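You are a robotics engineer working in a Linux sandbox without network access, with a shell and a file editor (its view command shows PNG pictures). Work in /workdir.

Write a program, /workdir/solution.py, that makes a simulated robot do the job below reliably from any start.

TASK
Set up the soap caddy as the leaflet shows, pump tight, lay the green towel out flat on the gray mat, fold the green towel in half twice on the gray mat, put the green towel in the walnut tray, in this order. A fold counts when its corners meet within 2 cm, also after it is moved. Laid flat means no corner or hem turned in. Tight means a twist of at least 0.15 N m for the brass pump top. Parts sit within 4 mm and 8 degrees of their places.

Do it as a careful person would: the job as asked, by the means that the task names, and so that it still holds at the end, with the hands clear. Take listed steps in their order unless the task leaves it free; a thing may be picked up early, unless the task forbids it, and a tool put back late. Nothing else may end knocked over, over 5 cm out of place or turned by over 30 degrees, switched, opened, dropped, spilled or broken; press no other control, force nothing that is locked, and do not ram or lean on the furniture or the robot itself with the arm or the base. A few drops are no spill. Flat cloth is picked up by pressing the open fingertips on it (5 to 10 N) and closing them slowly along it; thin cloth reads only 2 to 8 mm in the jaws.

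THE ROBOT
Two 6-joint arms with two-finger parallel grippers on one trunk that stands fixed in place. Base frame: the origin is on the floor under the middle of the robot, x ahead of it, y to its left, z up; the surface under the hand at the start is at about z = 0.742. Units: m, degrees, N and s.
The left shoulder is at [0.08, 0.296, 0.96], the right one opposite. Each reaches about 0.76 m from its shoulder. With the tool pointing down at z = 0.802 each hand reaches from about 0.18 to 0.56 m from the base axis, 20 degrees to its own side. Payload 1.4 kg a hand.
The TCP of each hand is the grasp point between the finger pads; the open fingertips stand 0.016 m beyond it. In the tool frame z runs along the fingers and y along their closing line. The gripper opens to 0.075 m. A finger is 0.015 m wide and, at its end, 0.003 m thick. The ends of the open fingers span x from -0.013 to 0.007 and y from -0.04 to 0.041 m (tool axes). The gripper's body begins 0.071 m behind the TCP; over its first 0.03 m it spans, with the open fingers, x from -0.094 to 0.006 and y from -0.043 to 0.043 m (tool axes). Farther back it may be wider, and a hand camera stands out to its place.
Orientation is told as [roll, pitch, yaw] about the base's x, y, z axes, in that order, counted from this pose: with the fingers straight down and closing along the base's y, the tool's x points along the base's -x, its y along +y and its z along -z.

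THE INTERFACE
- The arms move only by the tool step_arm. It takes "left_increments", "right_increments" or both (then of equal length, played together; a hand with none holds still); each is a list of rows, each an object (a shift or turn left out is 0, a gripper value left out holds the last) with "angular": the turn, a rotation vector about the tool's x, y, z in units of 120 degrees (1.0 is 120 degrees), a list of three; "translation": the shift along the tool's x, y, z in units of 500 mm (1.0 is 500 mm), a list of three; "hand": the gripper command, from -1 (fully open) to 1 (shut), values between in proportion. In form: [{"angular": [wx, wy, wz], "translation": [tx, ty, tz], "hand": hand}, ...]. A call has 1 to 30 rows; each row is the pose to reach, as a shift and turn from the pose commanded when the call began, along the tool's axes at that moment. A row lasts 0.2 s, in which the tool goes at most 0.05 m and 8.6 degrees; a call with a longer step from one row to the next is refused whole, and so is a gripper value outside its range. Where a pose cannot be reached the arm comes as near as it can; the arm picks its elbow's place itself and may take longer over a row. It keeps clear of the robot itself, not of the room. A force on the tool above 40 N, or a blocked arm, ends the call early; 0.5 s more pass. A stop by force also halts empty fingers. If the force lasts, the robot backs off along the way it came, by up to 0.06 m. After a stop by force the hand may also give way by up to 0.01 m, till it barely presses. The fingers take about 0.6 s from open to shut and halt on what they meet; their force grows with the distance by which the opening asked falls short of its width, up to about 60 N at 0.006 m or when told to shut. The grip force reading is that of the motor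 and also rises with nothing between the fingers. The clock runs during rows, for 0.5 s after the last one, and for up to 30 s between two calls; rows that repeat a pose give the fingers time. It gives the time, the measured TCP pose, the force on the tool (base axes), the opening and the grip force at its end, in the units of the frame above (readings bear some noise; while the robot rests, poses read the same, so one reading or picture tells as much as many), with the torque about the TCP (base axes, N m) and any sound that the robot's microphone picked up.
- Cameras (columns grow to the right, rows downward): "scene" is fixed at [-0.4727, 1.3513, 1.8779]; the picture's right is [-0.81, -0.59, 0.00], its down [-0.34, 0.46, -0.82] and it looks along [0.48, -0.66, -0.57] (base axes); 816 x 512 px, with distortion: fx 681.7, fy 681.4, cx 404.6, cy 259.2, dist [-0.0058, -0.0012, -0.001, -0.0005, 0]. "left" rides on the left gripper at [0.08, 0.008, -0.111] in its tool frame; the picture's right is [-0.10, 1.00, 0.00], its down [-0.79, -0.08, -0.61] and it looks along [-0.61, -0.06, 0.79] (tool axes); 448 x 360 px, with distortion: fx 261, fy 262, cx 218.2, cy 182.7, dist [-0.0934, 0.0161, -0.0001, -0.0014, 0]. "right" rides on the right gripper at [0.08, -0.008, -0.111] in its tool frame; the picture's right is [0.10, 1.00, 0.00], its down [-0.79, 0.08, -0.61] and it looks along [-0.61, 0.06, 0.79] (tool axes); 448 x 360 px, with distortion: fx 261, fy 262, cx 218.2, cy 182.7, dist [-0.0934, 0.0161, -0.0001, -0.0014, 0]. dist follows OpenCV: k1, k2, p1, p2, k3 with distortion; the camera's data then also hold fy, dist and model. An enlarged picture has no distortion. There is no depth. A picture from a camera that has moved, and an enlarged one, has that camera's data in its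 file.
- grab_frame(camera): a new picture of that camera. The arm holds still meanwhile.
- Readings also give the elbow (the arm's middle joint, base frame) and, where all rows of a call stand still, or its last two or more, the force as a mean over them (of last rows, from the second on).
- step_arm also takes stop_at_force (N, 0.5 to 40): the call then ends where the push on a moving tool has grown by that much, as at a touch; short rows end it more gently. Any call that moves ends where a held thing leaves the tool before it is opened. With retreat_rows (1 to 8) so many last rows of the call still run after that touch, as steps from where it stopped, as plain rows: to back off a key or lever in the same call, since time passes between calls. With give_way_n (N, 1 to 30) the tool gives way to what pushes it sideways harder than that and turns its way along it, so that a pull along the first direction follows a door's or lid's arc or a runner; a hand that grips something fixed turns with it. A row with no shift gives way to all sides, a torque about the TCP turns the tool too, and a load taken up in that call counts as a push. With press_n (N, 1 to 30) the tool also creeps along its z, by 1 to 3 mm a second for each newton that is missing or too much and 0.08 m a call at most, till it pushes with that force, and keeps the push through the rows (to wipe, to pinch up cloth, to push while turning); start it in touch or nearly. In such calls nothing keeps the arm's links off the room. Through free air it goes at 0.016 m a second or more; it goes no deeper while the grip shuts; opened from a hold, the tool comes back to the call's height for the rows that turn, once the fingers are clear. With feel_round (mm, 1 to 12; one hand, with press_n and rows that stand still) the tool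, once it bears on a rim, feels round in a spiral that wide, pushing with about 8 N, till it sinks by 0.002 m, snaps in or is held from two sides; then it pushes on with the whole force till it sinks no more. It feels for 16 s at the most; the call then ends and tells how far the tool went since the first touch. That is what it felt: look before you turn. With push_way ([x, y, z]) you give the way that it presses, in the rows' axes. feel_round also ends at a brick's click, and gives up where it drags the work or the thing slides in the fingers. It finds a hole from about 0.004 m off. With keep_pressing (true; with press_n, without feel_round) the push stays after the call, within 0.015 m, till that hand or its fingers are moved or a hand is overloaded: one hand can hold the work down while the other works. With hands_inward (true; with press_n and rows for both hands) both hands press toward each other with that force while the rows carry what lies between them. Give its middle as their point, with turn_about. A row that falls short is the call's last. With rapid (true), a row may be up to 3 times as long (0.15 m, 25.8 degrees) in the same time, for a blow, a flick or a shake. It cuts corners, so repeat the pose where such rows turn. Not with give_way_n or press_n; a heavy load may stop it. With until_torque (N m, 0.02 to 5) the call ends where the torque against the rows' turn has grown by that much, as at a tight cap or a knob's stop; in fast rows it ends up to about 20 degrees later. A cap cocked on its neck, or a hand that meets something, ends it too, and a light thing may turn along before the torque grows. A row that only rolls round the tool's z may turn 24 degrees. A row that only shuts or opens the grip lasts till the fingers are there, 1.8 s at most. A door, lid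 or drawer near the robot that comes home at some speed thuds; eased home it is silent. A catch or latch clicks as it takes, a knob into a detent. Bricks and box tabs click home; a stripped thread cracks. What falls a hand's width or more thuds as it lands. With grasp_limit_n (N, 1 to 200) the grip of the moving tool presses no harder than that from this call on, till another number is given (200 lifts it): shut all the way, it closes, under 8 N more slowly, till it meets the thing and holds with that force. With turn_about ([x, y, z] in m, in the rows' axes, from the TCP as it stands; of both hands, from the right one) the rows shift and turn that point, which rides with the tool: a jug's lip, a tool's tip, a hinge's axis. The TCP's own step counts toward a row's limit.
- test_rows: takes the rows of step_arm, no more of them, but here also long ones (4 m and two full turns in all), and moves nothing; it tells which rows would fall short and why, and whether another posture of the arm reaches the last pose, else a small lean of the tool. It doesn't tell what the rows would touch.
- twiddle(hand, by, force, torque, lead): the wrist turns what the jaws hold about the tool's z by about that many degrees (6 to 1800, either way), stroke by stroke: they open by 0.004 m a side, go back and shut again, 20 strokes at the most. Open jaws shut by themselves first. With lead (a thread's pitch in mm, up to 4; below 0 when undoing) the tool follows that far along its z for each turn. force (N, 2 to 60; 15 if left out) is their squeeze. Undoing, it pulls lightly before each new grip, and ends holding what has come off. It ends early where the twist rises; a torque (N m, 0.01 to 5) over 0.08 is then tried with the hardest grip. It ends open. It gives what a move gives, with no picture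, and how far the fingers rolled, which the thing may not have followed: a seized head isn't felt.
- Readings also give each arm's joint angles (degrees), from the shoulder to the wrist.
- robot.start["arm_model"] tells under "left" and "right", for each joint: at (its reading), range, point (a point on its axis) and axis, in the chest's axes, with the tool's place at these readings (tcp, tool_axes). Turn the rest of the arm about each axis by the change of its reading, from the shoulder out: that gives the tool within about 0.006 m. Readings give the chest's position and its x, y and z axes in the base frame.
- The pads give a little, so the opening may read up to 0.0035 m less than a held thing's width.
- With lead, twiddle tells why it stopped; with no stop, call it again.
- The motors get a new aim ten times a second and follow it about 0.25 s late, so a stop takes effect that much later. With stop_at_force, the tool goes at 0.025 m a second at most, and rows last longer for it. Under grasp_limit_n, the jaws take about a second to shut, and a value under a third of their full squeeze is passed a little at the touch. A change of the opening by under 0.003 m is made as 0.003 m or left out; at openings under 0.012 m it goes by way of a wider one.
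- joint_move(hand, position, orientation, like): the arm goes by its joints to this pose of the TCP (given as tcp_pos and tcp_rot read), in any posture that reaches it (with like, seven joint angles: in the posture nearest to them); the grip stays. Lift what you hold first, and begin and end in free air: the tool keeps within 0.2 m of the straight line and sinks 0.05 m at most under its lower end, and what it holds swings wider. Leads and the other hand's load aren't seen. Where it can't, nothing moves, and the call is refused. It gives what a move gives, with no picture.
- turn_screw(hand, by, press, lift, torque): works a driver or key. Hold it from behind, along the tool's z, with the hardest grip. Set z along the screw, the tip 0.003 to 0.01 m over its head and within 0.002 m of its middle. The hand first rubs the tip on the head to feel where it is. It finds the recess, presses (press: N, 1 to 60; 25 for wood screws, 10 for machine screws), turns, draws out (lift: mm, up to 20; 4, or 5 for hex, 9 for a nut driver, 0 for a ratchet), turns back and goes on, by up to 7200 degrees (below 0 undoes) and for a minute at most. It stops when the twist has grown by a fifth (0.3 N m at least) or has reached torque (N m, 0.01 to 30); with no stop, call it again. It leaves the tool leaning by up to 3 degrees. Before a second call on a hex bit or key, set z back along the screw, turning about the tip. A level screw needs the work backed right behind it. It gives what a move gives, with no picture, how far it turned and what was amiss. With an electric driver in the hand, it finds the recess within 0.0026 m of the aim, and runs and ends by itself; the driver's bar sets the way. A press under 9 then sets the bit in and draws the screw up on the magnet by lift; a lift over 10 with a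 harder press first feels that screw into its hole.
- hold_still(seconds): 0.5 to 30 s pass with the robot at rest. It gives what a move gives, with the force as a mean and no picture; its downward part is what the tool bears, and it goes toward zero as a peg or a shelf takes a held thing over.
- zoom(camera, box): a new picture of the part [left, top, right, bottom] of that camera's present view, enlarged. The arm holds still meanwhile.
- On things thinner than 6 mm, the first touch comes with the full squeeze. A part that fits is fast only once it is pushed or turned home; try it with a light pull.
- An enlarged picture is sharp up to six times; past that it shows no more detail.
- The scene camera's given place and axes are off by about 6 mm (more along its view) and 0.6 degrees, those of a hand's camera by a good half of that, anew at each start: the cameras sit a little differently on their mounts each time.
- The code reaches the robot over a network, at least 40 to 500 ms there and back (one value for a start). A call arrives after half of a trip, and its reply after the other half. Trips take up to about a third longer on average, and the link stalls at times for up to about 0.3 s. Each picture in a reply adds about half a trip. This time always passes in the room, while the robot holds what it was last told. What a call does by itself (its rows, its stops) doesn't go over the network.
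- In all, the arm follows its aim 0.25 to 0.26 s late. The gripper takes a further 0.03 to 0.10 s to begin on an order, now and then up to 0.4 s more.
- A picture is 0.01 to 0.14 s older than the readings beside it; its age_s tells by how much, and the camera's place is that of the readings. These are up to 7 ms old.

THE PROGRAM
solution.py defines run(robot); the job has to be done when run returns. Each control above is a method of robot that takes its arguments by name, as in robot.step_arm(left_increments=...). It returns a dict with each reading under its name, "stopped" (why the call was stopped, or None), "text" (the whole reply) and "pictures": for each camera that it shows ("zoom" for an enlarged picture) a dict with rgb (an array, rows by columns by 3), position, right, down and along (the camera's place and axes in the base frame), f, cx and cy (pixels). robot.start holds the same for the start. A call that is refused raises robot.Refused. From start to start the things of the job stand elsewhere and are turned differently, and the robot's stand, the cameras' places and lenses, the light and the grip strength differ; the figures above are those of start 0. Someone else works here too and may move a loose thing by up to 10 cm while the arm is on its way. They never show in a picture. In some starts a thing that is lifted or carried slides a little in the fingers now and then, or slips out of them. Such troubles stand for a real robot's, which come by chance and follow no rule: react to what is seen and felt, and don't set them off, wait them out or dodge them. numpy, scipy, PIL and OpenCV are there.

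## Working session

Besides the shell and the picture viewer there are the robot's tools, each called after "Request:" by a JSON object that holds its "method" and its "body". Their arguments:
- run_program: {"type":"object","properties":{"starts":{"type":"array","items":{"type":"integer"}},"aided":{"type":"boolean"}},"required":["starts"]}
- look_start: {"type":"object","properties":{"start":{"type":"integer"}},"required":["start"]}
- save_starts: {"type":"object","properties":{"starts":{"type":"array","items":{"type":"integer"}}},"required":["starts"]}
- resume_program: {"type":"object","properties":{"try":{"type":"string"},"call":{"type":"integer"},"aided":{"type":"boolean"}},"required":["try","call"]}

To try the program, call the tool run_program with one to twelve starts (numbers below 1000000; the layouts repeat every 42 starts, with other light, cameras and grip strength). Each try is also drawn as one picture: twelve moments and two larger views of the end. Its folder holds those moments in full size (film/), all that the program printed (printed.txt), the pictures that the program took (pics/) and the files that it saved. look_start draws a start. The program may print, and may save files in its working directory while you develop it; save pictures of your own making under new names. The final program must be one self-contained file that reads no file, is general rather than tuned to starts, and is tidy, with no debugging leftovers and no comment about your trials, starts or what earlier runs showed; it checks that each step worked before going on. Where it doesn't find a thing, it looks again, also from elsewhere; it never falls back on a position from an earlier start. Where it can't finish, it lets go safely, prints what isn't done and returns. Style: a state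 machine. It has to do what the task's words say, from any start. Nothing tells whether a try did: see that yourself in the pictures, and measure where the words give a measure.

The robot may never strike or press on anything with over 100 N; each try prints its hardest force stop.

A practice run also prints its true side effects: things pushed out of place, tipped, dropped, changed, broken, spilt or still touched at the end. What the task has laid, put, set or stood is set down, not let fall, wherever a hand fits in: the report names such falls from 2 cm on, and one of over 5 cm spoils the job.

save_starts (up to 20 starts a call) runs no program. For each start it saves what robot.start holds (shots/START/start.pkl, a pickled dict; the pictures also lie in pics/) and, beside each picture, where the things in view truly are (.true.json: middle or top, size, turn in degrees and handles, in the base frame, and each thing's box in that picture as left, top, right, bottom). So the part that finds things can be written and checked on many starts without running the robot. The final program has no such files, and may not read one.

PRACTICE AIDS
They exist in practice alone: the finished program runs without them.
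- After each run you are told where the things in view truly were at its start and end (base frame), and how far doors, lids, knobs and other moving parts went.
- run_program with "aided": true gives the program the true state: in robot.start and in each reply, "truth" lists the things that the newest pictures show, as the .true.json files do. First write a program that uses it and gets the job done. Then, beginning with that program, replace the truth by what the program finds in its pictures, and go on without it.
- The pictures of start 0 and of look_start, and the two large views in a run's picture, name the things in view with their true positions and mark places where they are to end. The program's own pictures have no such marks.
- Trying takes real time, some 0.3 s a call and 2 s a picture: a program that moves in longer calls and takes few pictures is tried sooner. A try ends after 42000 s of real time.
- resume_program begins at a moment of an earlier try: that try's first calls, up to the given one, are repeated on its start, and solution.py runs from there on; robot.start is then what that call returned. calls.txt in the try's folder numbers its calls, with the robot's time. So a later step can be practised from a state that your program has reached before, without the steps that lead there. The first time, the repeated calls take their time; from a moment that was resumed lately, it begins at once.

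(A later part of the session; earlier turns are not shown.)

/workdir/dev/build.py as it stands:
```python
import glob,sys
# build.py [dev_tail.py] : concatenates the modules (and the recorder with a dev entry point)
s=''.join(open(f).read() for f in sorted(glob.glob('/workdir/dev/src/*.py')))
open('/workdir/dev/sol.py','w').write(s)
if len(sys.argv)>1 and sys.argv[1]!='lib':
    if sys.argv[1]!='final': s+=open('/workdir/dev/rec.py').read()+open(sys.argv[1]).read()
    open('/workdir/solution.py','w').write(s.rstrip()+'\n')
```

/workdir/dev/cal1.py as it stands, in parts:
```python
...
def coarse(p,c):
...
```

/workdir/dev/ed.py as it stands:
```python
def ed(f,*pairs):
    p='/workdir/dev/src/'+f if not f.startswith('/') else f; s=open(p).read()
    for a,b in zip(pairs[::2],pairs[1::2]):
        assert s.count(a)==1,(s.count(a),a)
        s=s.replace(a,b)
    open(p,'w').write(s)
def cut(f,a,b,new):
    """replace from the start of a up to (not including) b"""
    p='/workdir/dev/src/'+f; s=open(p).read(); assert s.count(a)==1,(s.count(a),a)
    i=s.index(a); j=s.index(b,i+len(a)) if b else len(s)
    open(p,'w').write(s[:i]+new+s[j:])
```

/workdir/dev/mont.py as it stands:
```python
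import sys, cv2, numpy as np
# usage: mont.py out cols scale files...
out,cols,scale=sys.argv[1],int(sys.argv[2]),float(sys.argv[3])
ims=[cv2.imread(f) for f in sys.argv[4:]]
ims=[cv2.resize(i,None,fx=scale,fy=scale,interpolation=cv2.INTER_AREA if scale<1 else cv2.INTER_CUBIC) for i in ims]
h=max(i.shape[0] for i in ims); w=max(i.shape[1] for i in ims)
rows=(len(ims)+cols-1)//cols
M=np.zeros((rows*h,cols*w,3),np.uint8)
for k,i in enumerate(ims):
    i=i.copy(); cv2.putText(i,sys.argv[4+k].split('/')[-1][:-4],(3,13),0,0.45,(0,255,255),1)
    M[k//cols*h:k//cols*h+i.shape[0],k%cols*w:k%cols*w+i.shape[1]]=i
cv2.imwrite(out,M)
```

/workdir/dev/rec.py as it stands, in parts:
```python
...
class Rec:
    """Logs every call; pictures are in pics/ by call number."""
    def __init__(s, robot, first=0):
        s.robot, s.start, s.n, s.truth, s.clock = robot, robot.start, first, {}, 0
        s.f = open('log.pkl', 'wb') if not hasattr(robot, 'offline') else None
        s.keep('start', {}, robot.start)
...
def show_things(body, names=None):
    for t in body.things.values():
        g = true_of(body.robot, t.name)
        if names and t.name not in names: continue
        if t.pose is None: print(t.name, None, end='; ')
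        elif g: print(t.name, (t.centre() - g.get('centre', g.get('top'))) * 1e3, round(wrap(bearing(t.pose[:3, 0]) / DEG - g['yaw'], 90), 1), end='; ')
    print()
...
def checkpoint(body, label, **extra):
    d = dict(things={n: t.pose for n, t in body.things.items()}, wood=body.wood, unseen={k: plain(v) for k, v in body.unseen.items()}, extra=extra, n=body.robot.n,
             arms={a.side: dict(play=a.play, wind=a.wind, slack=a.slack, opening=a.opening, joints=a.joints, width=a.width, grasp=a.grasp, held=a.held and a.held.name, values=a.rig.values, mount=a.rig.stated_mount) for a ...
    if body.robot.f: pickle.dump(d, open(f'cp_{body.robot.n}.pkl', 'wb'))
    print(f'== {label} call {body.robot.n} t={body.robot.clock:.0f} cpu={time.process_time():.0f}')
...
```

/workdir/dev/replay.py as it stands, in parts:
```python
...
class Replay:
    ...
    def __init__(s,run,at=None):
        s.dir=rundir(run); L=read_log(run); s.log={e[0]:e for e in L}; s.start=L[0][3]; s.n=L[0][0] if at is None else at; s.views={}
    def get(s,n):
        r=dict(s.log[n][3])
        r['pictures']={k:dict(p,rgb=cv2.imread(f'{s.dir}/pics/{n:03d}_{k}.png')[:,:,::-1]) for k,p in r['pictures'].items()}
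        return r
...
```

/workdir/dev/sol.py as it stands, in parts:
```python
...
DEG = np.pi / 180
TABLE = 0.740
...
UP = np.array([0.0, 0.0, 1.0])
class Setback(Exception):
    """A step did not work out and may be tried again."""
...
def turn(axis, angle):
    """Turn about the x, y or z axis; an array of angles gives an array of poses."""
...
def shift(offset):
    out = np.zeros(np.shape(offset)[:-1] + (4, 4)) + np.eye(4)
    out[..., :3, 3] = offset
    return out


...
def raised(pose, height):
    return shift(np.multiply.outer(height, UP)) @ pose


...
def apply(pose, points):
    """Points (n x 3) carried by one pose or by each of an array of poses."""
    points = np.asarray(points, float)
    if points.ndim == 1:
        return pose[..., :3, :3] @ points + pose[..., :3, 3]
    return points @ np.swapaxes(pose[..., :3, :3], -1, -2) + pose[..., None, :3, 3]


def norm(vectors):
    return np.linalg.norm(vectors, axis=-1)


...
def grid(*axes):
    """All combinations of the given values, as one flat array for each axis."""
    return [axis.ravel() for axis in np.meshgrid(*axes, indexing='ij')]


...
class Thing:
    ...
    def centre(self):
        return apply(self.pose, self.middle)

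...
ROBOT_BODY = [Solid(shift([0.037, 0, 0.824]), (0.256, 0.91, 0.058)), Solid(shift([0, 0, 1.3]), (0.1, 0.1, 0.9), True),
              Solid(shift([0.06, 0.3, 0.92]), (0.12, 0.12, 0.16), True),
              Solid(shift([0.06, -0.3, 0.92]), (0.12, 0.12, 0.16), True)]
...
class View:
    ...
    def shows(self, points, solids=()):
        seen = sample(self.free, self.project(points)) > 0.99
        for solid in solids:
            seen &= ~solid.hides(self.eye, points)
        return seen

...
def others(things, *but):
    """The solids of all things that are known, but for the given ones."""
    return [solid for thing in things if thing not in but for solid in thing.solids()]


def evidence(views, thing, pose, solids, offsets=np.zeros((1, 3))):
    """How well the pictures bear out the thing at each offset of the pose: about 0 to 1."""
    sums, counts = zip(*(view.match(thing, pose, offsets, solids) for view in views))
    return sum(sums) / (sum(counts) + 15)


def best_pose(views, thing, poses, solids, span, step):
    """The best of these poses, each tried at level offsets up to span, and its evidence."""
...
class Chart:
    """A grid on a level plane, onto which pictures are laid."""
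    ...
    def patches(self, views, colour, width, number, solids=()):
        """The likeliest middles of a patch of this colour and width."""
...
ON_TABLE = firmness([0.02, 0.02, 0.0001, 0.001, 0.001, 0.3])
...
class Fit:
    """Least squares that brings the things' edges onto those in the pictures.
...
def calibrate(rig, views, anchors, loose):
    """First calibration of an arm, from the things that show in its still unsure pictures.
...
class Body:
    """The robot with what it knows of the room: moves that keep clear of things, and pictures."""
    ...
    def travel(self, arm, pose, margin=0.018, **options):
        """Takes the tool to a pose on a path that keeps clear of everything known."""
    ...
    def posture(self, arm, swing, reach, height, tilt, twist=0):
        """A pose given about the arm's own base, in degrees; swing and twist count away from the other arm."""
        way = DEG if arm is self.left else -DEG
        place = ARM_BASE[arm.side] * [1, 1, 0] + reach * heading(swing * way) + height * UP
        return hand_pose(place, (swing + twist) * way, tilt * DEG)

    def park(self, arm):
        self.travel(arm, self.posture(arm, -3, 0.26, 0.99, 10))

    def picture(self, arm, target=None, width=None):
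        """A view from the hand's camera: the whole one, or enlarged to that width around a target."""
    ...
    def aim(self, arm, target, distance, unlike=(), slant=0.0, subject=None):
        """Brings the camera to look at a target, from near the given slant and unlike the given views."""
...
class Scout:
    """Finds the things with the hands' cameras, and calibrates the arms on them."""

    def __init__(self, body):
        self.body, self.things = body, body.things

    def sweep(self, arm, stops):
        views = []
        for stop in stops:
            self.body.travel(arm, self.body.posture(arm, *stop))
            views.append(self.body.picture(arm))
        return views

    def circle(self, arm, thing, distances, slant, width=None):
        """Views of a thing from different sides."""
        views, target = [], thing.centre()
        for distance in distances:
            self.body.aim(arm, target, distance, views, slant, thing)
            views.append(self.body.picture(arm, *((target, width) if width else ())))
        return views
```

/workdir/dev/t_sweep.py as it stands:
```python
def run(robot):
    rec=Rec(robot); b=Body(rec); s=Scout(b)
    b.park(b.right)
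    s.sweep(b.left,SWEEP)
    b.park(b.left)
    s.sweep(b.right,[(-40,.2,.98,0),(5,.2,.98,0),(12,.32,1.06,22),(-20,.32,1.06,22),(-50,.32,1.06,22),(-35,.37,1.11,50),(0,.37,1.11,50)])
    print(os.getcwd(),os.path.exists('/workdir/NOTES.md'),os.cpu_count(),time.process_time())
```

Request:
{"method": "run_program", "body": {"starts": [0,5,18,19,23,30,36,39], "aided": true}}

```text
start 0: the program crashed; ended at 4 s after 3 calls; force stops 0; side effects: none; picture: runs/009_start0/film.png
truly, at the start (base frame, m): square soap bottle middle [0.246, 0.501, 0.785], turned -20.0 degrees; votive candle middle [0.324, 0.486, 0.765], turned -176.0 degrees; soap dish middle [0.208, 0.345, 0.749], turned -14.0 degrees; guest soap middle [0.222, 0.265, 0.751], turned 6.0 degrees; brass pump top middle [0.443, 0.532, 0.755], turned -149.0 degrees; green towel middle [0.533, -0.331, 0.759], its own corners [[0.515, -0.233, 0.743], [0.481, -0.344, 0.743], [0.479, -0.415, 0.763], [0.588, -0.232, 0.743]], 34% lying open; gray mat top [0.355, 0.005, 0.742], turned -90.0 degrees; walnut tray top [0.293, -0.38, 0.746], turned -101.0 degrees; marble soap caddy middle [0.35, 0.31, 0.751], turned -90.0 degrees; pump stand middle [0.399, 0.433, 0.76], turned -90.0 degrees; soap caddy leaflet middle [0.685, 0.189, 0.873], turned -96.0 degrees; walnut tray middle [0.293, -0.38, 0.751], turned -101.0 degrees
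truly, at the end (base frame, m): square soap bottle middle [0.246, 0.501, 0.785], turned -20.0 degrees; votive candle middle [0.324, 0.486, 0.765], turned -176.0 degrees; soap dish middle [0.208, 0.345, 0.749], turned -14.0 degrees; guest soap middle [0.222, 0.265, 0.751], turned 6.0 degrees; brass pump top middle [0.443, 0.532, 0.755], turned -149.0 degrees; green towel middle [0.533, -0.331, 0.759], its own corners [[0.515, -0.233, 0.743], [0.481, -0.344, 0.743], [0.479, -0.415, 0.763], [0.588, -0.232, 0.743]], 34% lying open; gray mat top [0.355, 0.005, 0.742], turned -90.0 degrees; walnut tray top [0.293, -0.38, 0.746], turned -101.0 degrees; walnut tray middle [0.293, -0.38, 0.751], turned -101.0 degrees; marble soap caddy middle [0.35, 0.31, 0.751], turned -90.0 degrees; pump stand middle [0.399, 0.433, 0.76], turned -90.0 degrees
Traceback (most recent call last):
  File "solution.py", line 1239, in run
    s.sweep(b.left,SWEEP)
    ~~~~~~~^^^^^^^^^^^^^^
  File "solution.py", line 1165, in sweep
    views.append(self.body.picture(arm))
                 ~~~~~~~~~~~~~~~~~^^^^^
  File "solution.py", line 1217, in _logged_picture
    if hasattr(s.robot.robot, 'offline'): s.robot.robot.views[v.n] = v
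                                          ~~~~~~~~~~~~~~~~~~~^^^^^
TypeError: 'function' object does not support item assignment

start 5: the program crashed; ended at 5 s after 3 calls; force stops 0; side effects: none; picture: runs/009_start5/film.png
truly, at the start (base frame, m): square soap bottle middle [0.437, 0.489, 0.785], turned 96.0 degrees; votive candle middle [0.353, 0.336, 0.765], turned -108.0 degrees; soap dish middle [0.349, 0.428, 0.749], turned 1.0 degrees; guest soap middle [0.365, 0.246, 0.751], turned 7.0 degrees; brass pump top middle [0.701, 0.358, 0.755], turned -171.0 degrees; green towel middle [0.707, -0.348, 0.759], its own corners [[0.738, -0.268, 0.743], [0.652, -0.336, 0.743], [0.642, -0.389, 0.78], [0.781, -0.262, 0.743]], 32% lying open; gray mat top [0.505, 0.005, 0.742], turned -90.0 degrees; walnut tray top [0.417, -0.347, 0.746], turned -83.0 degrees; pump stand middle [0.549, 0.433, 0.76], turned -90.0 degrees; marble soap caddy middle [0.5, 0.31, 0.751], turned -90.0 degrees; walnut tray middle [0.417, -0.347, 0.751], turned -83.0 degrees
truly, at the end (base frame, m): square soap bottle middle [0.437, 0.489, 0.785], turned 96.0 degrees; votive candle middle [0.353, 0.336, 0.765], turned -108.0 degrees; soap dish middle [0.349, 0.428, 0.749], turned 1.0 degrees; guest soap middle [0.365, 0.246, 0.751], turned 7.0 degrees; brass pump top middle [0.701, 0.358, 0.755], turned -171.0 degrees; green towel middle [0.707, -0.348, 0.759], its own corners [[0.738, -0.268, 0.743], [0.652, -0.336, 0.743], [0.642, -0.389, 0.78], [0.781, -0.262, 0.743]], 32% lying open; gray mat top [0.505, 0.005, 0.742], turned -90.0 degrees; walnut tray top [0.417, -0.347, 0.746], turned -83.0 degrees; walnut tray middle [0.417, -0.347, 0.751],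 turned -83.0 degrees; marble soap caddy middle [0.5, 0.31, 0.751], turned -90.0 degrees
Traceback (most recent call last):
  File "solution.py", line 1239, in run
    s.sweep(b.left,SWEEP)
    ~~~~~~~^^^^^^^^^^^^^^
  File "solution.py", line 1165, in sweep
    views.append(self.body.picture(arm))
                 ~~~~~~~~~~~~~~~~~^^^^^
  File "solution.py", line 1217, in _logged_picture
    if hasattr(s.robot.robot, 'offline'): s.robot.robot.views[v.n] = v
                                          ~~~~~~~~~~~~~~~~~~~^^^^^
TypeError: 'function' object does not support item assignment

start 18: the program crashed; ended at 4 s after 3 calls; force stops 0; side effects: none; picture: runs/009_start18/film.png
truly, at the start (base frame, m): square soap bottle middle [0.585, 0.305, 0.785], turned 82.0 degrees; votive candle middle [0.371, 0.324, 0.765], turned 12.0 degrees; soap dish middle [0.268, 0.3, 0.749], turned 11.0 degrees; guest soap middle [0.262, 0.396, 0.751], turned -85.0 degrees; brass pump top middle [0.583, 0.416, 0.755], turned 161.0 degrees; green towel middle [0.57, -0.463, 0.759], its own corners [[0.603, -0.379, 0.743], [0.515, -0.45, 0.743], [0.497, -0.51, 0.767], [0.677, -0.404, 0.743]], 32% lying open; gray mat top [0.405, -0.095, 0.742], turned -90.0 degrees; walnut tray top [0.319, -0.463, 0.746], turned -85.0 degrees; pump stand middle [0.449, 0.333, 0.76], turned -90.0 degrees; marble soap caddy middle [0.4, 0.21, 0.751], turned -90.0 degrees; walnut tray middle [0.319, -0.463, 0.751], turned -85.0 degrees
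truly, at the end (base frame, m): square soap bottle middle [0.585, 0.305, 0.785], turned 82.0 degrees; votive candle middle [0.371, 0.324, 0.765], turned 12.0 degrees; soap dish middle [0.268, 0.3, 0.749], turned 11.0 degrees; guest soap middle [0.262, 0.396, 0.751], turned -85.0 degrees; brass pump top middle [0.583, 0.416, 0.755], turned 161.0 degrees; green towel middle [0.57, -0.463, 0.759], its own corners [[0.603, -0.379, 0.743], [0.515, -0.45, 0.743], [0.497, -0.51, 0.767], [0.677, -0.404, 0.743]], 32% lying open; gray mat top [0.405, -0.095, 0.742], turned -90.0 degrees; walnut tray top [0.319, -0.463, 0.746], turned -85.0 degrees; marble soap caddy middle [0.4, 0.21, 0.751], turned -90.0 degrees; walnut tray middle [0.319, -0.463, 0.751], turned -85.0 degrees; pump stand middle [0.449, 0.333, 0.76], turned -90.0 degrees
Traceback (most recent call last):
  File "solution.py", line 1239, in run
    s.sweep(b.left,SWEEP)
    ~~~~~~~^^^^^^^^^^^^^^
  File "solution.py", line 1165, in sweep
    views.append(self.body.picture(arm))
                 ~~~~~~~~~~~~~~~~~^^^^^
  File "solution.py", line 1217, in _logged_picture
    if hasattr(s.robot.robot, 'offline'): s.robot.robot.views[v.n] = v
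                                          ~~~~~~~~~~~~~~~~~~~^^^^^
TypeError: 'function' object does not support item assignment

start 19: the program crashed; ended at 4 s after 3 calls; force stops 0; side effects: none; picture: runs/009_start19/film.png
truly, at the start (base frame, m): square soap bottle middle [0.176, 0.631, 0.785], turned 9.0 degrees; votive candle middle [0.294, 0.575, 0.765], turned 88.0 degrees; soap dish middle [0.206, 0.536, 0.749], turned 12.0 degrees; guest soap middle [0.236, 0.412, 0.751], turned 1.0 degrees; brass pump top middle [0.351, 0.57, 0.759], turned -7.0 degrees; green towel middle [0.53, -0.187, 0.762], its own corners [[0.528, -0.093, 0.743], [0.472, -0.185, 0.743], [0.465, -0.245, 0.766], [0.588, -0.112, 0.743]], 33% lying open; gray mat top [0.355, 0.155, 0.742], turned -90.0 degrees; walnut tray top [0.294, -0.233, 0.746], turned -74.0 degrees; marble soap caddy middle [0.35, 0.46, 0.751], turned -90.0 degrees; walnut tray middle [0.294, -0.233, 0.751], turned -74.0 degrees; pump stand middle [0.399, 0.583, 0.76], turned -90.0 degrees
truly, at the end (base frame, m): square soap bottle middle [0.176, 0.631, 0.785], turned 9.0 degrees; votive candle middle [0.294, 0.575, 0.765], turned 88.0 degrees; soap dish middle [0.206, 0.536, 0.749], turned 12.0 degrees; guest soap middle [0.236, 0.412, 0.751], turned 1.0 degrees; brass pump top middle [0.351, 0.57, 0.759], turned -7.0 degrees; green towel middle [0.53, -0.187, 0.762], its own corners [[0.528, -0.093, 0.743], [0.472, -0.185, 0.743], [0.465, -0.245, 0.766], [0.588, -0.112, 0.743]], 33% lying open; gray mat top [0.355, 0.155, 0.742], turned -90.0 degrees; walnut tray top [0.294, -0.233, 0.746], turned -74.0 degrees; walnut tray middle [0.294, -0.233, 0.751], turned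 -74.0 degrees; marble soap caddy middle [0.35, 0.46, 0.751], turned -90.0 degrees
Traceback (most recent call last):
  File "solution.py", line 1239, in run
    s.sweep(b.left,SWEEP)
    ~~~~~~~^^^^^^^^^^^^^^
  File "solution.py", line 1165, in sweep
    views.append(self.body.picture(arm))
                 ~~~~~~~~~~~~~~~~~^^^^^
  File "solution.py", line 1217, in _logged_picture
    if hasattr(s.robot.robot, 'offline'): s.robot.robot.views[v.n] = v
                                          ~~~~~~~~~~~~~~~~~~~^^^^^
TypeError: 'function' object does not support item assignment

start 23: the program crashed; ended at 5 s after 3 calls; force stops 0; side effects: none; picture: runs/009_start23/film.png
truly, at the start (base frame, m): square soap bottle middle [0.37, 0.43, 0.785], turned -94.0 degrees; votive candle middle [0.291, 0.359, 0.765], turned -90.0 degrees; soap dish middle [0.349, 0.523, 0.749], turned 69.0 degrees; guest soap middle [0.272, 0.303, 0.751], turned 0.0 degrees; brass pump top middle [0.483, 0.42, 0.785], turned -140.0 degrees; green towel middle [0.607, -0.347, 0.76], its own corners [[0.611, -0.243, 0.743], [0.551, -0.343, 0.743], [0.516, -0.474, 0.75], [0.694, -0.274, 0.743]], 38% lying open; gray mat top [0.405, 0.005, 0.742], turned -90.0 degrees; walnut tray top [0.352, -0.376, 0.746], turned -98.0 degrees; pump stand middle [0.458, 0.438, 0.76], turned -99.0 degrees; marble soap caddy middle [0.4, 0.31, 0.751], turned -90.0 degrees; walnut tray middle [0.352, -0.376, 0.751], turned -98.0 degrees
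truly, at the end (base frame, m): square soap bottle middle [0.37, 0.43, 0.785], turned -94.0 degrees; votive candle middle [0.291, 0.359, 0.765], turned -90.0 degrees; soap dish middle [0.349, 0.523, 0.749], turned 69.0 degrees; guest soap middle [0.272, 0.303, 0.751], turned 0.0 degrees; brass pump top middle [0.483, 0.42, 0.785], turned -140.0 degrees; green towel middle [0.607, -0.347, 0.76], its own corners [[0.611, -0.243, 0.743], [0.551, -0.343, 0.743], [0.516, -0.474, 0.75], [0.694, -0.274, 0.743]], 38% lying open; gray mat top [0.405, 0.005, 0.742], turned -90.0 degrees; walnut tray top [0.352, -0.376, 0.746], turned -98.0 degrees; walnut tray middle [0.352, -0.376, 0.751], turned -98.0 degrees; marble soap caddy middle [0.4, 0.31, 0.751], turned -90.0 degrees; pump stand middle [0.458, 0.438, 0.76], turned -99.0 degrees
Traceback (most recent call last):
  File "solution.py", line 1239, in run
    s.sweep(b.left,SWEEP)
    ~~~~~~~^^^^^^^^^^^^^^
  File "solution.py", line 1165, in sweep
    views.append(self.body.picture(arm))
                 ~~~~~~~~~~~~~~~~~^^^^^
  File "solution.py", line 1217, in _logged_picture
    if hasattr(s.robot.robot, 'offline'): s.robot.robot.views[v.n] = v
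                                          ~~~~~~~~~~~~~~~~~~~^^^^^
TypeError: 'function' object does not support item assignment

start 30: the program crashed; ended at 5 s after 3 calls; force stops 0; side effects: none; picture: runs/009_start30/film.png
truly, at the start (base frame, m): square soap bottle middle [0.461, 0.659, 0.785], turned -119.0 degrees; votive candle middle [0.306, 0.636, 0.765], turned -6.0 degrees; soap dish middle [0.315, 0.554, 0.749], turned 0.0 degrees; guest soap middle [0.308, 0.441, 0.751], turned -32.0 degrees; brass pump top middle [0.6, 0.509, 0.755], turned 55.0 degrees; green towel middle [0.595, -0.207, 0.757], its own corners [[0.562, -0.124, 0.746], [0.517, -0.233, 0.743], [0.583, -0.356, 0.743], [0.702, -0.163, 0.743]], 41% lying open; gray mat top [0.455, 0.155, 0.742], turned -90.0 degrees; walnut tray top [0.424, -0.212, 0.746], turned -92.0 degrees; marble soap caddy middle [0.45, 0.46, 0.751], turned -90.0 degrees; walnut tray middle [0.424, -0.212, 0.751], turned -92.0 degrees; pump stand middle [0.499, 0.583, 0.76], turned -90.0 degrees
truly, at the end (base frame, m): square soap bottle middle [0.461, 0.659, 0.785], turned -119.0 degrees; votive candle middle [0.306, 0.636, 0.765], turned -6.0 degrees; soap dish middle [0.315, 0.554, 0.749], turned 0.0 degrees; guest soap middle [0.308, 0.441, 0.751], turned -32.0 degrees; brass pump top middle [0.6, 0.509, 0.755], turned 55.0 degrees; green towel middle [0.595, -0.207, 0.757], its own corners [[0.562, -0.124, 0.746], [0.517, -0.233, 0.743], [0.583, -0.356, 0.743], [0.702, -0.163, 0.743]], 41% lying open; gray mat top [0.455, 0.155, 0.742], turned -90.0 degrees; walnut tray top [0.424, -0.212, 0.746], turned -92.0 degrees; walnut tray middle [0.424, -0.212, 0.751],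 turned -92.0 degrees; marble soap caddy middle [0.45, 0.46, 0.751], turned -90.0 degrees
Traceback (most recent call last):
  File "solution.py", line 1239, in run
    s.sweep(b.left,SWEEP)
    ~~~~~~~^^^^^^^^^^^^^^
  File "solution.py", line 1165, in sweep
    views.append(self.body.picture(arm))
                 ~~~~~~~~~~~~~~~~~^^^^^
  File "solution.py", line 1217, in _logged_picture
    if hasattr(s.robot.robot, 'offline'): s.robot.robot.views[v.n] = v
                                          ~~~~~~~~~~~~~~~~~~~^^^^^
TypeError: 'function' object does not support item assignment

start 36: the program crashed; ended at 5 s after 3 calls; force stops 0; side effects: none; picture: runs/009_start36/film.png
truly, at the start (base frame, m): square soap bottle middle [0.458, 0.564, 0.785], turned -78.0 degrees; votive candle middle [0.304, 0.376, 0.765], turned -90.0 degrees; soap dish middle [0.313, 0.466, 0.749], turned -21.0 degrees; guest soap middle [0.324, 0.317, 0.751], turned -1.0 degrees; brass pump top middle [0.707, 0.431, 0.755], turned -150.0 degrees; green towel middle [0.613, -0.348, 0.759], its own corners [[0.642, -0.263, 0.743], [0.561, -0.337, 0.743], [0.553, -0.39, 0.783], [0.707, -0.274, 0.743]], 34% lying open; gray mat top [0.455, 0.055, 0.742], turned -90.0 degrees; walnut tray top [0.379, -0.308, 0.746], turned -85.0 degrees; pump stand middle [0.499, 0.483, 0.76], turned -90.0 degrees; walnut tray middle [0.379, -0.308, 0.751], turned -85.0 degrees; marble soap caddy middle [0.45, 0.36, 0.751], turned -90.0 degrees
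truly, at the end (base frame, m): square soap bottle middle [0.458, 0.564, 0.785], turned -78.0 degrees; votive candle middle [0.304, 0.376, 0.765], turned -90.0 degrees; soap dish middle [0.313, 0.466, 0.749], turned -21.0 degrees; guest soap middle [0.324, 0.317, 0.751], turned -1.0 degrees; brass pump top middle [0.707, 0.431, 0.755], turned -150.0 degrees; green towel middle [0.613, -0.348, 0.759], its own corners [[0.642, -0.263, 0.743], [0.561, -0.337, 0.743], [0.553, -0.39, 0.783], [0.707, -0.274, 0.743]], 34% lying open; gray mat top [0.455, 0.055, 0.742], turned -90.0 degrees; walnut tray top [0.379, -0.308, 0.746], turned -85.0 degrees; walnut tray middle [0.379, -0.308, 0.751], turned -85.0 degrees; marble soap caddy middle [0.45, 0.36, 0.751], turned -90.0 degrees
Traceback (most recent call last):
  File "solution.py", line 1239, in run
    s.sweep(b.left,SWEEP)
    ~~~~~~~^^^^^^^^^^^^^^
  File "solution.py", line 1165, in sweep
    views.append(self.body.picture(arm))
                 ~~~~~~~~~~~~~~~~~^^^^^
  File "solution.py", line 1217, in _logged_picture
    if hasattr(s.robot.robot, 'offline'): s.robot.robot.views[v.n] = v
                                          ~~~~~~~~~~~~~~~~~~~^^^^^
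TypeError: 'function' object does not support item assignment

start 39: the program crashed; ended at 7 s after 3 calls; force stops 0; side effects: none; picture: runs/009_start39/film.png
truly, at the start (base frame, m): square soap bottle middle [0.229, 0.662, 0.785], turned -5.0 degrees; votive candle middle [0.221, 0.473, 0.765], turned -93.0 degrees; soap dish middle [0.242, 0.585, 0.749], turned -12.0 degrees; guest soap middle [0.21, 0.4, 0.751], turned 13.0 degrees; brass pump top middle [0.505, 0.511, 0.759], turned -128.0 degrees; green towel middle [0.548, -0.214, 0.759], its own corners [[0.513, -0.127, 0.743], [0.497, -0.239, 0.743], [0.525, -0.322, 0.765], [0.603, -0.108, 0.743]], 34% lying open; gray mat top [0.355, 0.155, 0.742], turned -90.0 degrees; walnut tray top [0.32, -0.202, 0.746], turned -85.0 degrees; marble soap caddy middle [0.35, 0.46, 0.751], turned -90.0 degrees; walnut tray middle [0.32, -0.202, 0.751], turned -85.0 degrees; pump stand middle [0.491, 0.474, 0.76], turned -113.0 degrees
truly, at the end (base frame, m): square soap bottle middle [0.229, 0.662, 0.785], turned -5.0 degrees; votive candle middle [0.221, 0.473, 0.765], turned -93.0 degrees; soap dish middle [0.242, 0.585, 0.749], turned -12.0 degrees; guest soap middle [0.21, 0.4, 0.751], turned 13.0 degrees; brass pump top middle [0.505, 0.511, 0.759], turned -128.0 degrees; green towel middle [0.548, -0.214, 0.759], its own corners [[0.513, -0.127, 0.743], [0.497, -0.239, 0.743], [0.525, -0.322, 0.765], [0.603, -0.108, 0.743]], 34% lying open; gray mat top [0.355, 0.155, 0.742], turned -90.0 degrees; walnut tray top [0.32, -0.202, 0.746], turned -85.0 degrees; walnut tray middle [0.32, -0.202, 0.751], turned -85.0 degrees; marble soap caddy middle [0.35, 0.46, 0.751],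 turned -90.0 degrees
Traceback (most recent call last):
  File "solution.py", line 1239, in run
    s.sweep(b.left,SWEEP)
    ~~~~~~~^^^^^^^^^^^^^^
  File "solution.py", line 1165, in sweep
    views.append(self.body.picture(arm))
                 ~~~~~~~~~~~~~~~~~^^^^^
  File "solution.py", line 1217, in _logged_picture
    if hasattr(s.robot.robot, 'offline'): s.robot.robot.views[v.n] = v
                                          ~~~~~~~~~~~~~~~~~~~^^^^^
TypeError: 'function' object does not support item assignment
```

```bash
cd /workdir/dev; rm -rf ../runs/009_*; sed -i "s/not hasattr(robot, 'offline')/type(robot).__name__ != 'Replay'/; s/if hasattr(s.robot.robot, 'offline')/if not s.robot.f/" rec.py; sed -i 's/^    print(os.getcwd.*/    print(os.getcwd(),time.process_time())/' t_sweep.py; python build.py t_sweep.py
```

```text
(no output)
```

Request:
{"method": "run_program", "body": {"starts": [19], "aided": true}}

```text
start 19: the program ran to its end; ended at 39 s after 36 calls; force stops 0; side effects: none; picture: runs/010_start19/film.png
truly, at the start (base frame, m): square soap bottle middle [0.176, 0.631, 0.785], turned 9.0 degrees; votive candle middle [0.294, 0.575, 0.765], turned 88.0 degrees; soap dish middle [0.206, 0.536, 0.749], turned 12.0 degrees; guest soap middle [0.236, 0.412, 0.751], turned 1.0 degrees; brass pump top middle [0.351, 0.57, 0.759], turned -7.0 degrees; green towel middle [0.53, -0.187, 0.762], its own corners [[0.528, -0.093, 0.743], [0.472, -0.185, 0.743], [0.465, -0.245, 0.766], [0.588, -0.112, 0.743]], 33% lying open; gray mat top [0.355, 0.155, 0.742], turned -90.0 degrees; walnut tray top [0.294, -0.233, 0.746], turned -74.0 degrees; marble soap caddy middle [0.35, 0.46, 0.751], turned -90.0 degrees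; walnut tray middle [0.294, -0.233, 0.751], turned -74.0 degrees; pump stand middle [0.399, 0.583, 0.76], turned -90.0 degrees
truly, at the end (base frame, m): square soap bottle middle [0.176, 0.631, 0.785], turned 9.0 degrees; votive candle middle [0.294, 0.575, 0.765], turned 88.0 degrees; soap dish middle [0.206, 0.536, 0.749], turned 12.0 degrees; guest soap middle [0.236, 0.412, 0.751], turned 1.0 degrees; brass pump top middle [0.351, 0.57, 0.759], turned -7.0 degrees; green towel middle [0.53, -0.187, 0.762], its own corners [[0.528, -0.093, 0.743], [0.472, -0.185, 0.743], [0.465, -0.245, 0.766], [0.588, -0.112, 0.743]], 33% lying open; gray mat top [0.355, 0.155, 0.742], turned -90.0 degrees; walnut tray top [0.294, -0.233, 0.746], turned -74.0 degrees; marble soap caddy middle [0.35, 0.46, 0.751], turned -90.0 degrees; pump stand middle [0.399, 0.583, 0.76], turned -90.0 degrees; walnut tray middle [0.294, -0.233, 0.751], turned -74.0 degrees; soap caddy leaflet middle [0.695, 0.258, 0.873], turned -90.0 degrees
/workdir/runs/010_start19 0.868221123
```

```bash
cd /workdir/dev; python mont.py a.png 5 0.7 ../runs/010_start19/pics/*zoom.png
```

```text
(no output)
```

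View /workdir/dev/a.png

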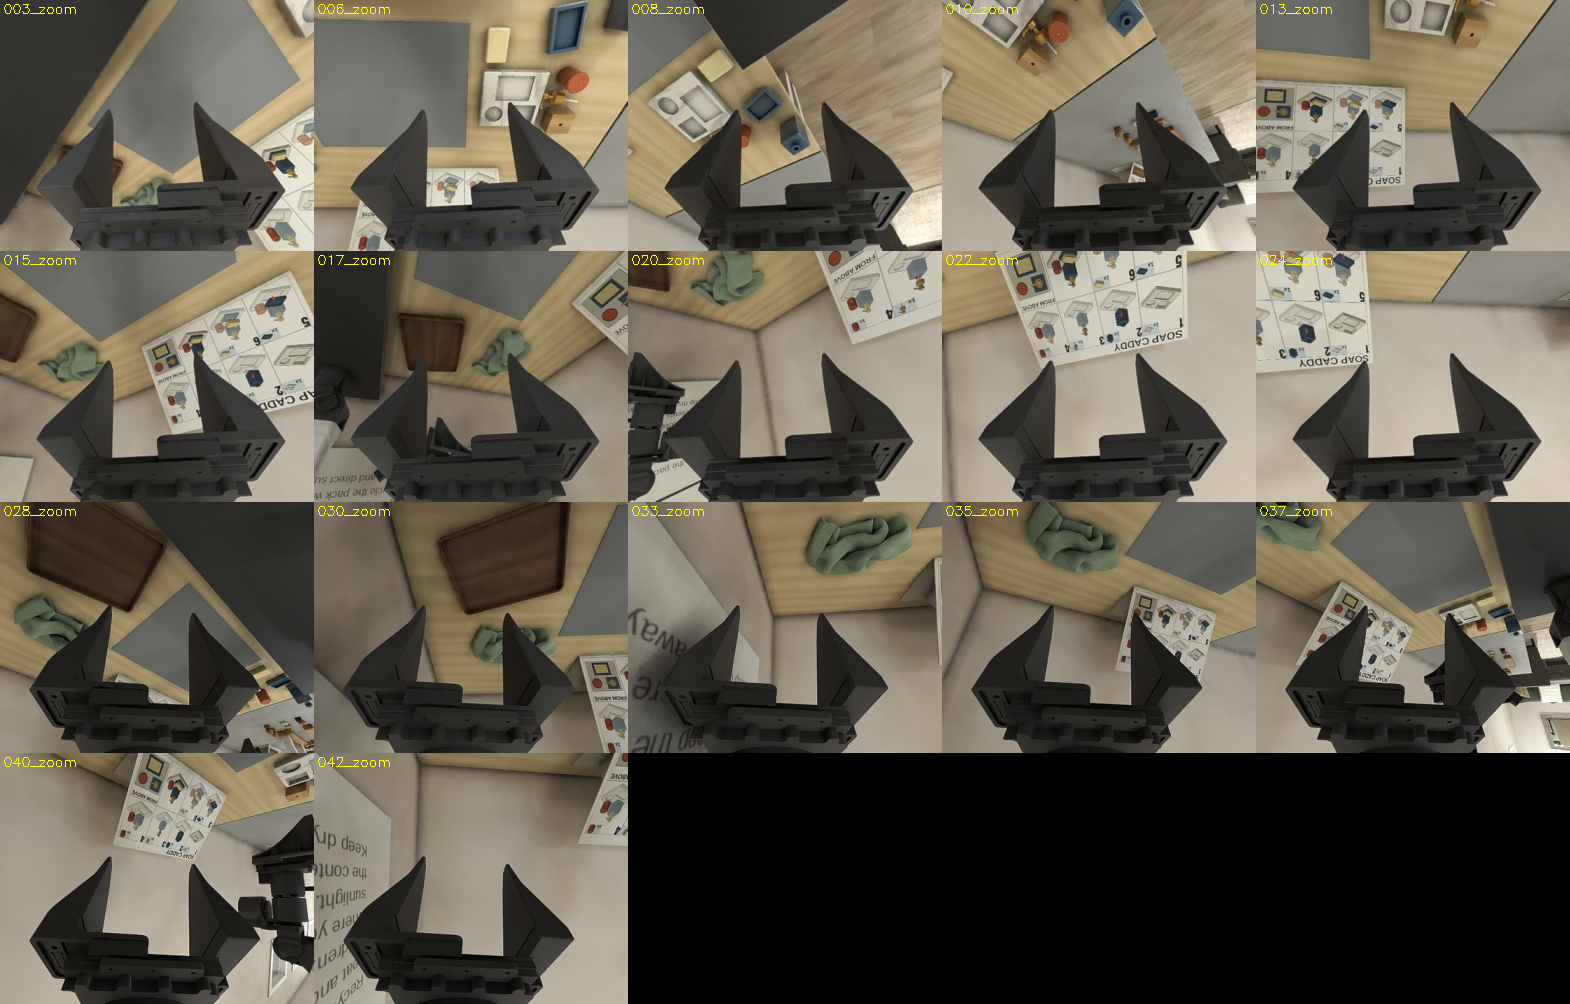

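```bash
cd /workdir/dev; cat > src/50_scout.py <<'E'
# ---------------------------------------------------------------- finding things

SWEEP = ([(swing, 0.2, 0.98, 0) for swing in (-40, 15, 70)]
         + [(swing, 0.3, 1.04, 12) for swing in (55, 20, -20)]
         + [(swing, 0.35, 1.09, 30) for swing in (-25, 5, 35)])
TABLE_AREA = ((0.12, -0.75), (0.9, 0.85))


def glimpse(views, thing):
    """Finds a large, low thing roughly, in single pictures of an arm that is not calibrated yet."""
    size = np.ptp(thing.points, axis=0)
    chart = Chart(*TABLE_AREA, TABLE + size[2], 0.008)
    found = []
    for view in views:
        for spot in chart.patches([view], thing.colour, size[0], 2, ROBOT_BODY):
            poses = shift(spot - size * UP) @ turn('z', np.arange(0, 360, 6) * DEG)
            if view.shows(apply(poses[0], thing.points)).mean() > 0.5 and norm(view.eye - spot) < 0.55:
                found.append(best_pose([view], thing, poses, (), 0.02, 0.004))
    thing.pose, score = max(found, key=lambda pair: pair[1], default=(None, 0))
    if score < 0.35:
        raise Setback(f'the {thing.name} was not found')


def seek_large(views, thing, scenery):
    """Looks for a large thing by its outline all over the table; sets its pose and gives the evidence."""
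    solids = others(scenery, thing) + ROBOT_BODY
    rough = [view.coarse() for view in views]
    spots = np.stack(grid(np.arange(0.25, 0.85, 0.014), np.arange(-0.55, 0.6, 0.014), [0.0]), -1)
    poses = raised(turn('z', np.arange(-24, 25, 6) * DEG), TABLE)
    middles = np.unique(np.round(spots / 0.2), axis=0) * 0.2
    tries = [best_pose(rough, thing, shift(middle) @ poses, solids, 0.1, 0.0125) for middle in middles]
    pose = max(tries, key=lambda pair: pair[1])[0]
    thing.pose = best_pose(views, thing, pose @ turn('z', np.arange(-4, 5, 2) * DEG), solids, 0.012, 0.003)[0]
    Fit(views, {thing: ON_TABLE}, (), scenery, known_cameras=True).run((5, 3))
    return evidence(views, thing, thing.pose, solids)[0]


class Scout:
    """Finds the things with the hands' cameras, and calibrates the arms on them."""

    def __init__(self, body):
        self.body, self.things = body, body.things
        self.scenery = list(body.things.values())

    def sweep(self, arm, stops):
        views = []
        for stop in stops:
            self.body.travel(arm, self.body.posture(arm, *stop))
            views.append(self.body.picture(arm))
        return views

    def circle(self, arm, thing, distances, slant, width=None):
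        """Views of a thing from different sides."""
        views, target = [], thing.centre()
        for distance in distances:
            self.body.aim(arm, target, distance, views, slant, thing)
            views.append(self.body.picture(arm, *((target, width) if width else ())))
        return views

    def survey(self):
        arm, caddy = self.body.left, self.things['caddy']
        self.body.park(self.body.right)
        views = self.sweep(arm, SWEEP)
        glimpse(views, caddy)
        views += self.circle(arm, caddy, [0.3, 0.2] * 4, 25 * DEG)
        calibrate(arm.rig, views, [caddy], [caddy])
        return views


E
cat > t_sweep.py <<'E'
def run(robot):
    rec=Rec(robot); b=Body(rec); s=Scout(b)
    s.survey()
    print(b.left.rig.values*1e3); show_things(b,['caddy']); checkpoint(b,'end')
E
python build.py t_sweep.py; cat > o1.py <<'E'
exec(open('/workdir/dev/replay.py').read())
R=Replay('010_start19'); b=Body(Rec(R)); s=Scout(b)
V=[b.picture(b.left) for _ in range(10)]
t=time.time(); glimpse(V,b.things['caddy']); print(time.time()-t); show_things(b,['caddy']); print(b.things['caddy'].pose)
E
ls ../runs/010_start19/pics | grep zoom.png | tr '\n' ' '; head -8 ../runs/010_start19/calls.txt
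```

```text
003_zoom.png 006_zoom.png 008_zoom.png 010_zoom.png 013_zoom.png 015_zoom.png 017_zoom.png 020_zoom.png 022_zoom.png 024_zoom.png 028_zoom.png 030_zoom.png 033_zoom.png 035_zoom.png 037_zoom.png 040_zoom.png 042_zoom.png 1 2.2 s step_arm
2 3.9 s step_arm
3 4.1 s zoom
4 6.2 s step_arm
5 6.4 s zoom
6 8.7 s step_arm
7 8.9 s zoom
8 10.8 s step_arm
```

```bash
cd /workdir/dev; python - <<'E'
from ed import *
ed('/workdir/dev/replay.py',"s.views={}\n","""s.views={}
        F=sorted(glob.glob(s.dir+'/pics/*zoom.png'),key=lambda f:int(os.path.basename(f).split('_')[0])); Z=[e[0] for e in L if e[1]=='zoom']
        s.files=dict(zip(Z,F[len(F)-len(Z):]))
""","cv2.imread(f'{s.dir}/pics/{n:03d}_{k}.png')[:,:,::-1]) for k,p in r['pictures'].items()}","cv2.imread(s.files[n])[:,:,::-1]) for k,p in r['pictures'].items() if k=='zoom'}")
E
export OMP_NUM_THREADS=1; python o1.py
```

```text
0.7825379371643066
caddy [10. 50.  0.] 6.0; 
[[ 1.  -0.1  0.   0.4]
 [ 0.1  1.   0.   0.5]
 [ 0.   0.   1.   0.7]
 [ 0.   0.   0.   1. ]]
```

Request:
{"method": "run_program", "body": {"starts": [19], "aided": true}}

```text
start 19: the program crashed; ended at 23 s after 21 calls; force stops 0; side effects: none; picture: runs/011_start19/film.png
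truly, at the start (base frame, m): square soap bottle middle [0.176, 0.631, 0.785], turned 9.0 degrees; votive candle middle [0.294, 0.575, 0.765], turned 88.0 degrees; soap dish middle [0.206, 0.536, 0.749], turned 12.0 degrees; guest soap middle [0.236, 0.412, 0.751], turned 1.0 degrees; brass pump top middle [0.351, 0.57, 0.759], turned -7.0 degrees; green towel middle [0.53, -0.187, 0.762], its own corners [[0.528, -0.093, 0.743], [0.472, -0.185, 0.743], [0.465, -0.245, 0.766], [0.588, -0.112, 0.743]], 33% lying open; gray mat top [0.355, 0.155, 0.742], turned -90.0 degrees; walnut tray top [0.294, -0.233, 0.746], turned -74.0 degrees; marble soap caddy middle [0.35, 0.46, 0.751], turned -90.0 degrees; walnut tray middle [0.294, -0.233, 0.751], turned -74.0 degrees; pump stand middle [0.399, 0.583, 0.76], turned -90.0 degrees
truly, at the end (base frame, m): square soap bottle middle [0.176, 0.631, 0.785], turned 9.0 degrees; votive candle middle [0.294, 0.575, 0.765], turned 88.0 degrees; soap dish middle [0.206, 0.536, 0.749], turned 12.0 degrees; guest soap middle [0.236, 0.412, 0.751], turned 1.0 degrees; brass pump top middle [0.351, 0.57, 0.759], turned -7.0 degrees; green towel middle [0.53, -0.187, 0.762], its own corners [[0.528, -0.093, 0.743], [0.472, -0.185, 0.743], [0.465, -0.245, 0.766], [0.588, -0.112, 0.743]], 33% lying open; gray mat top [0.355, 0.155, 0.742], turned -90.0 degrees; walnut tray top [0.294, -0.233, 0.746], turned -74.0 degrees; marble soap caddy middle [0.35, 0.46, 0.751], turned -90.0 degrees; pump stand middle [0.399, 0.583, 0.76], turned -90.0 degrees; walnut tray middle [0.294, -0.233, 0.751], turned -74.0 degrees; soap caddy leaflet middle [0.695, 0.258, 0.873], turned -90.0 degrees
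Traceback (most recent call last):
  File "solution.py", line 1278, in run
    s.survey()
    ~~~~~~~~^^
  File "solution.py", line 1212, in survey
    views += self.circle(arm, caddy, [0.3, 0.2] * 4, 25 * DEG)
             ~~~~~~~~~~~^^^^^^^^^^^^^^^^^^^^^^^^^^^^^^^^^^^^^^
  File "solution.py", line 1203, in circle
    self.body.aim(arm, target, distance, views, slant, thing)
    ~~~~~~~~~~~~~^^^^^^^^^^^^^^^^^^^^^^^^^^^^^^^^^^^^^^^^^^^^
  File "solution.py", line 1145, in aim
    raise Setback(f'no place for the {arm.side} camera to look from')
<run_path>.Setback: no place for the left camera to look from
```

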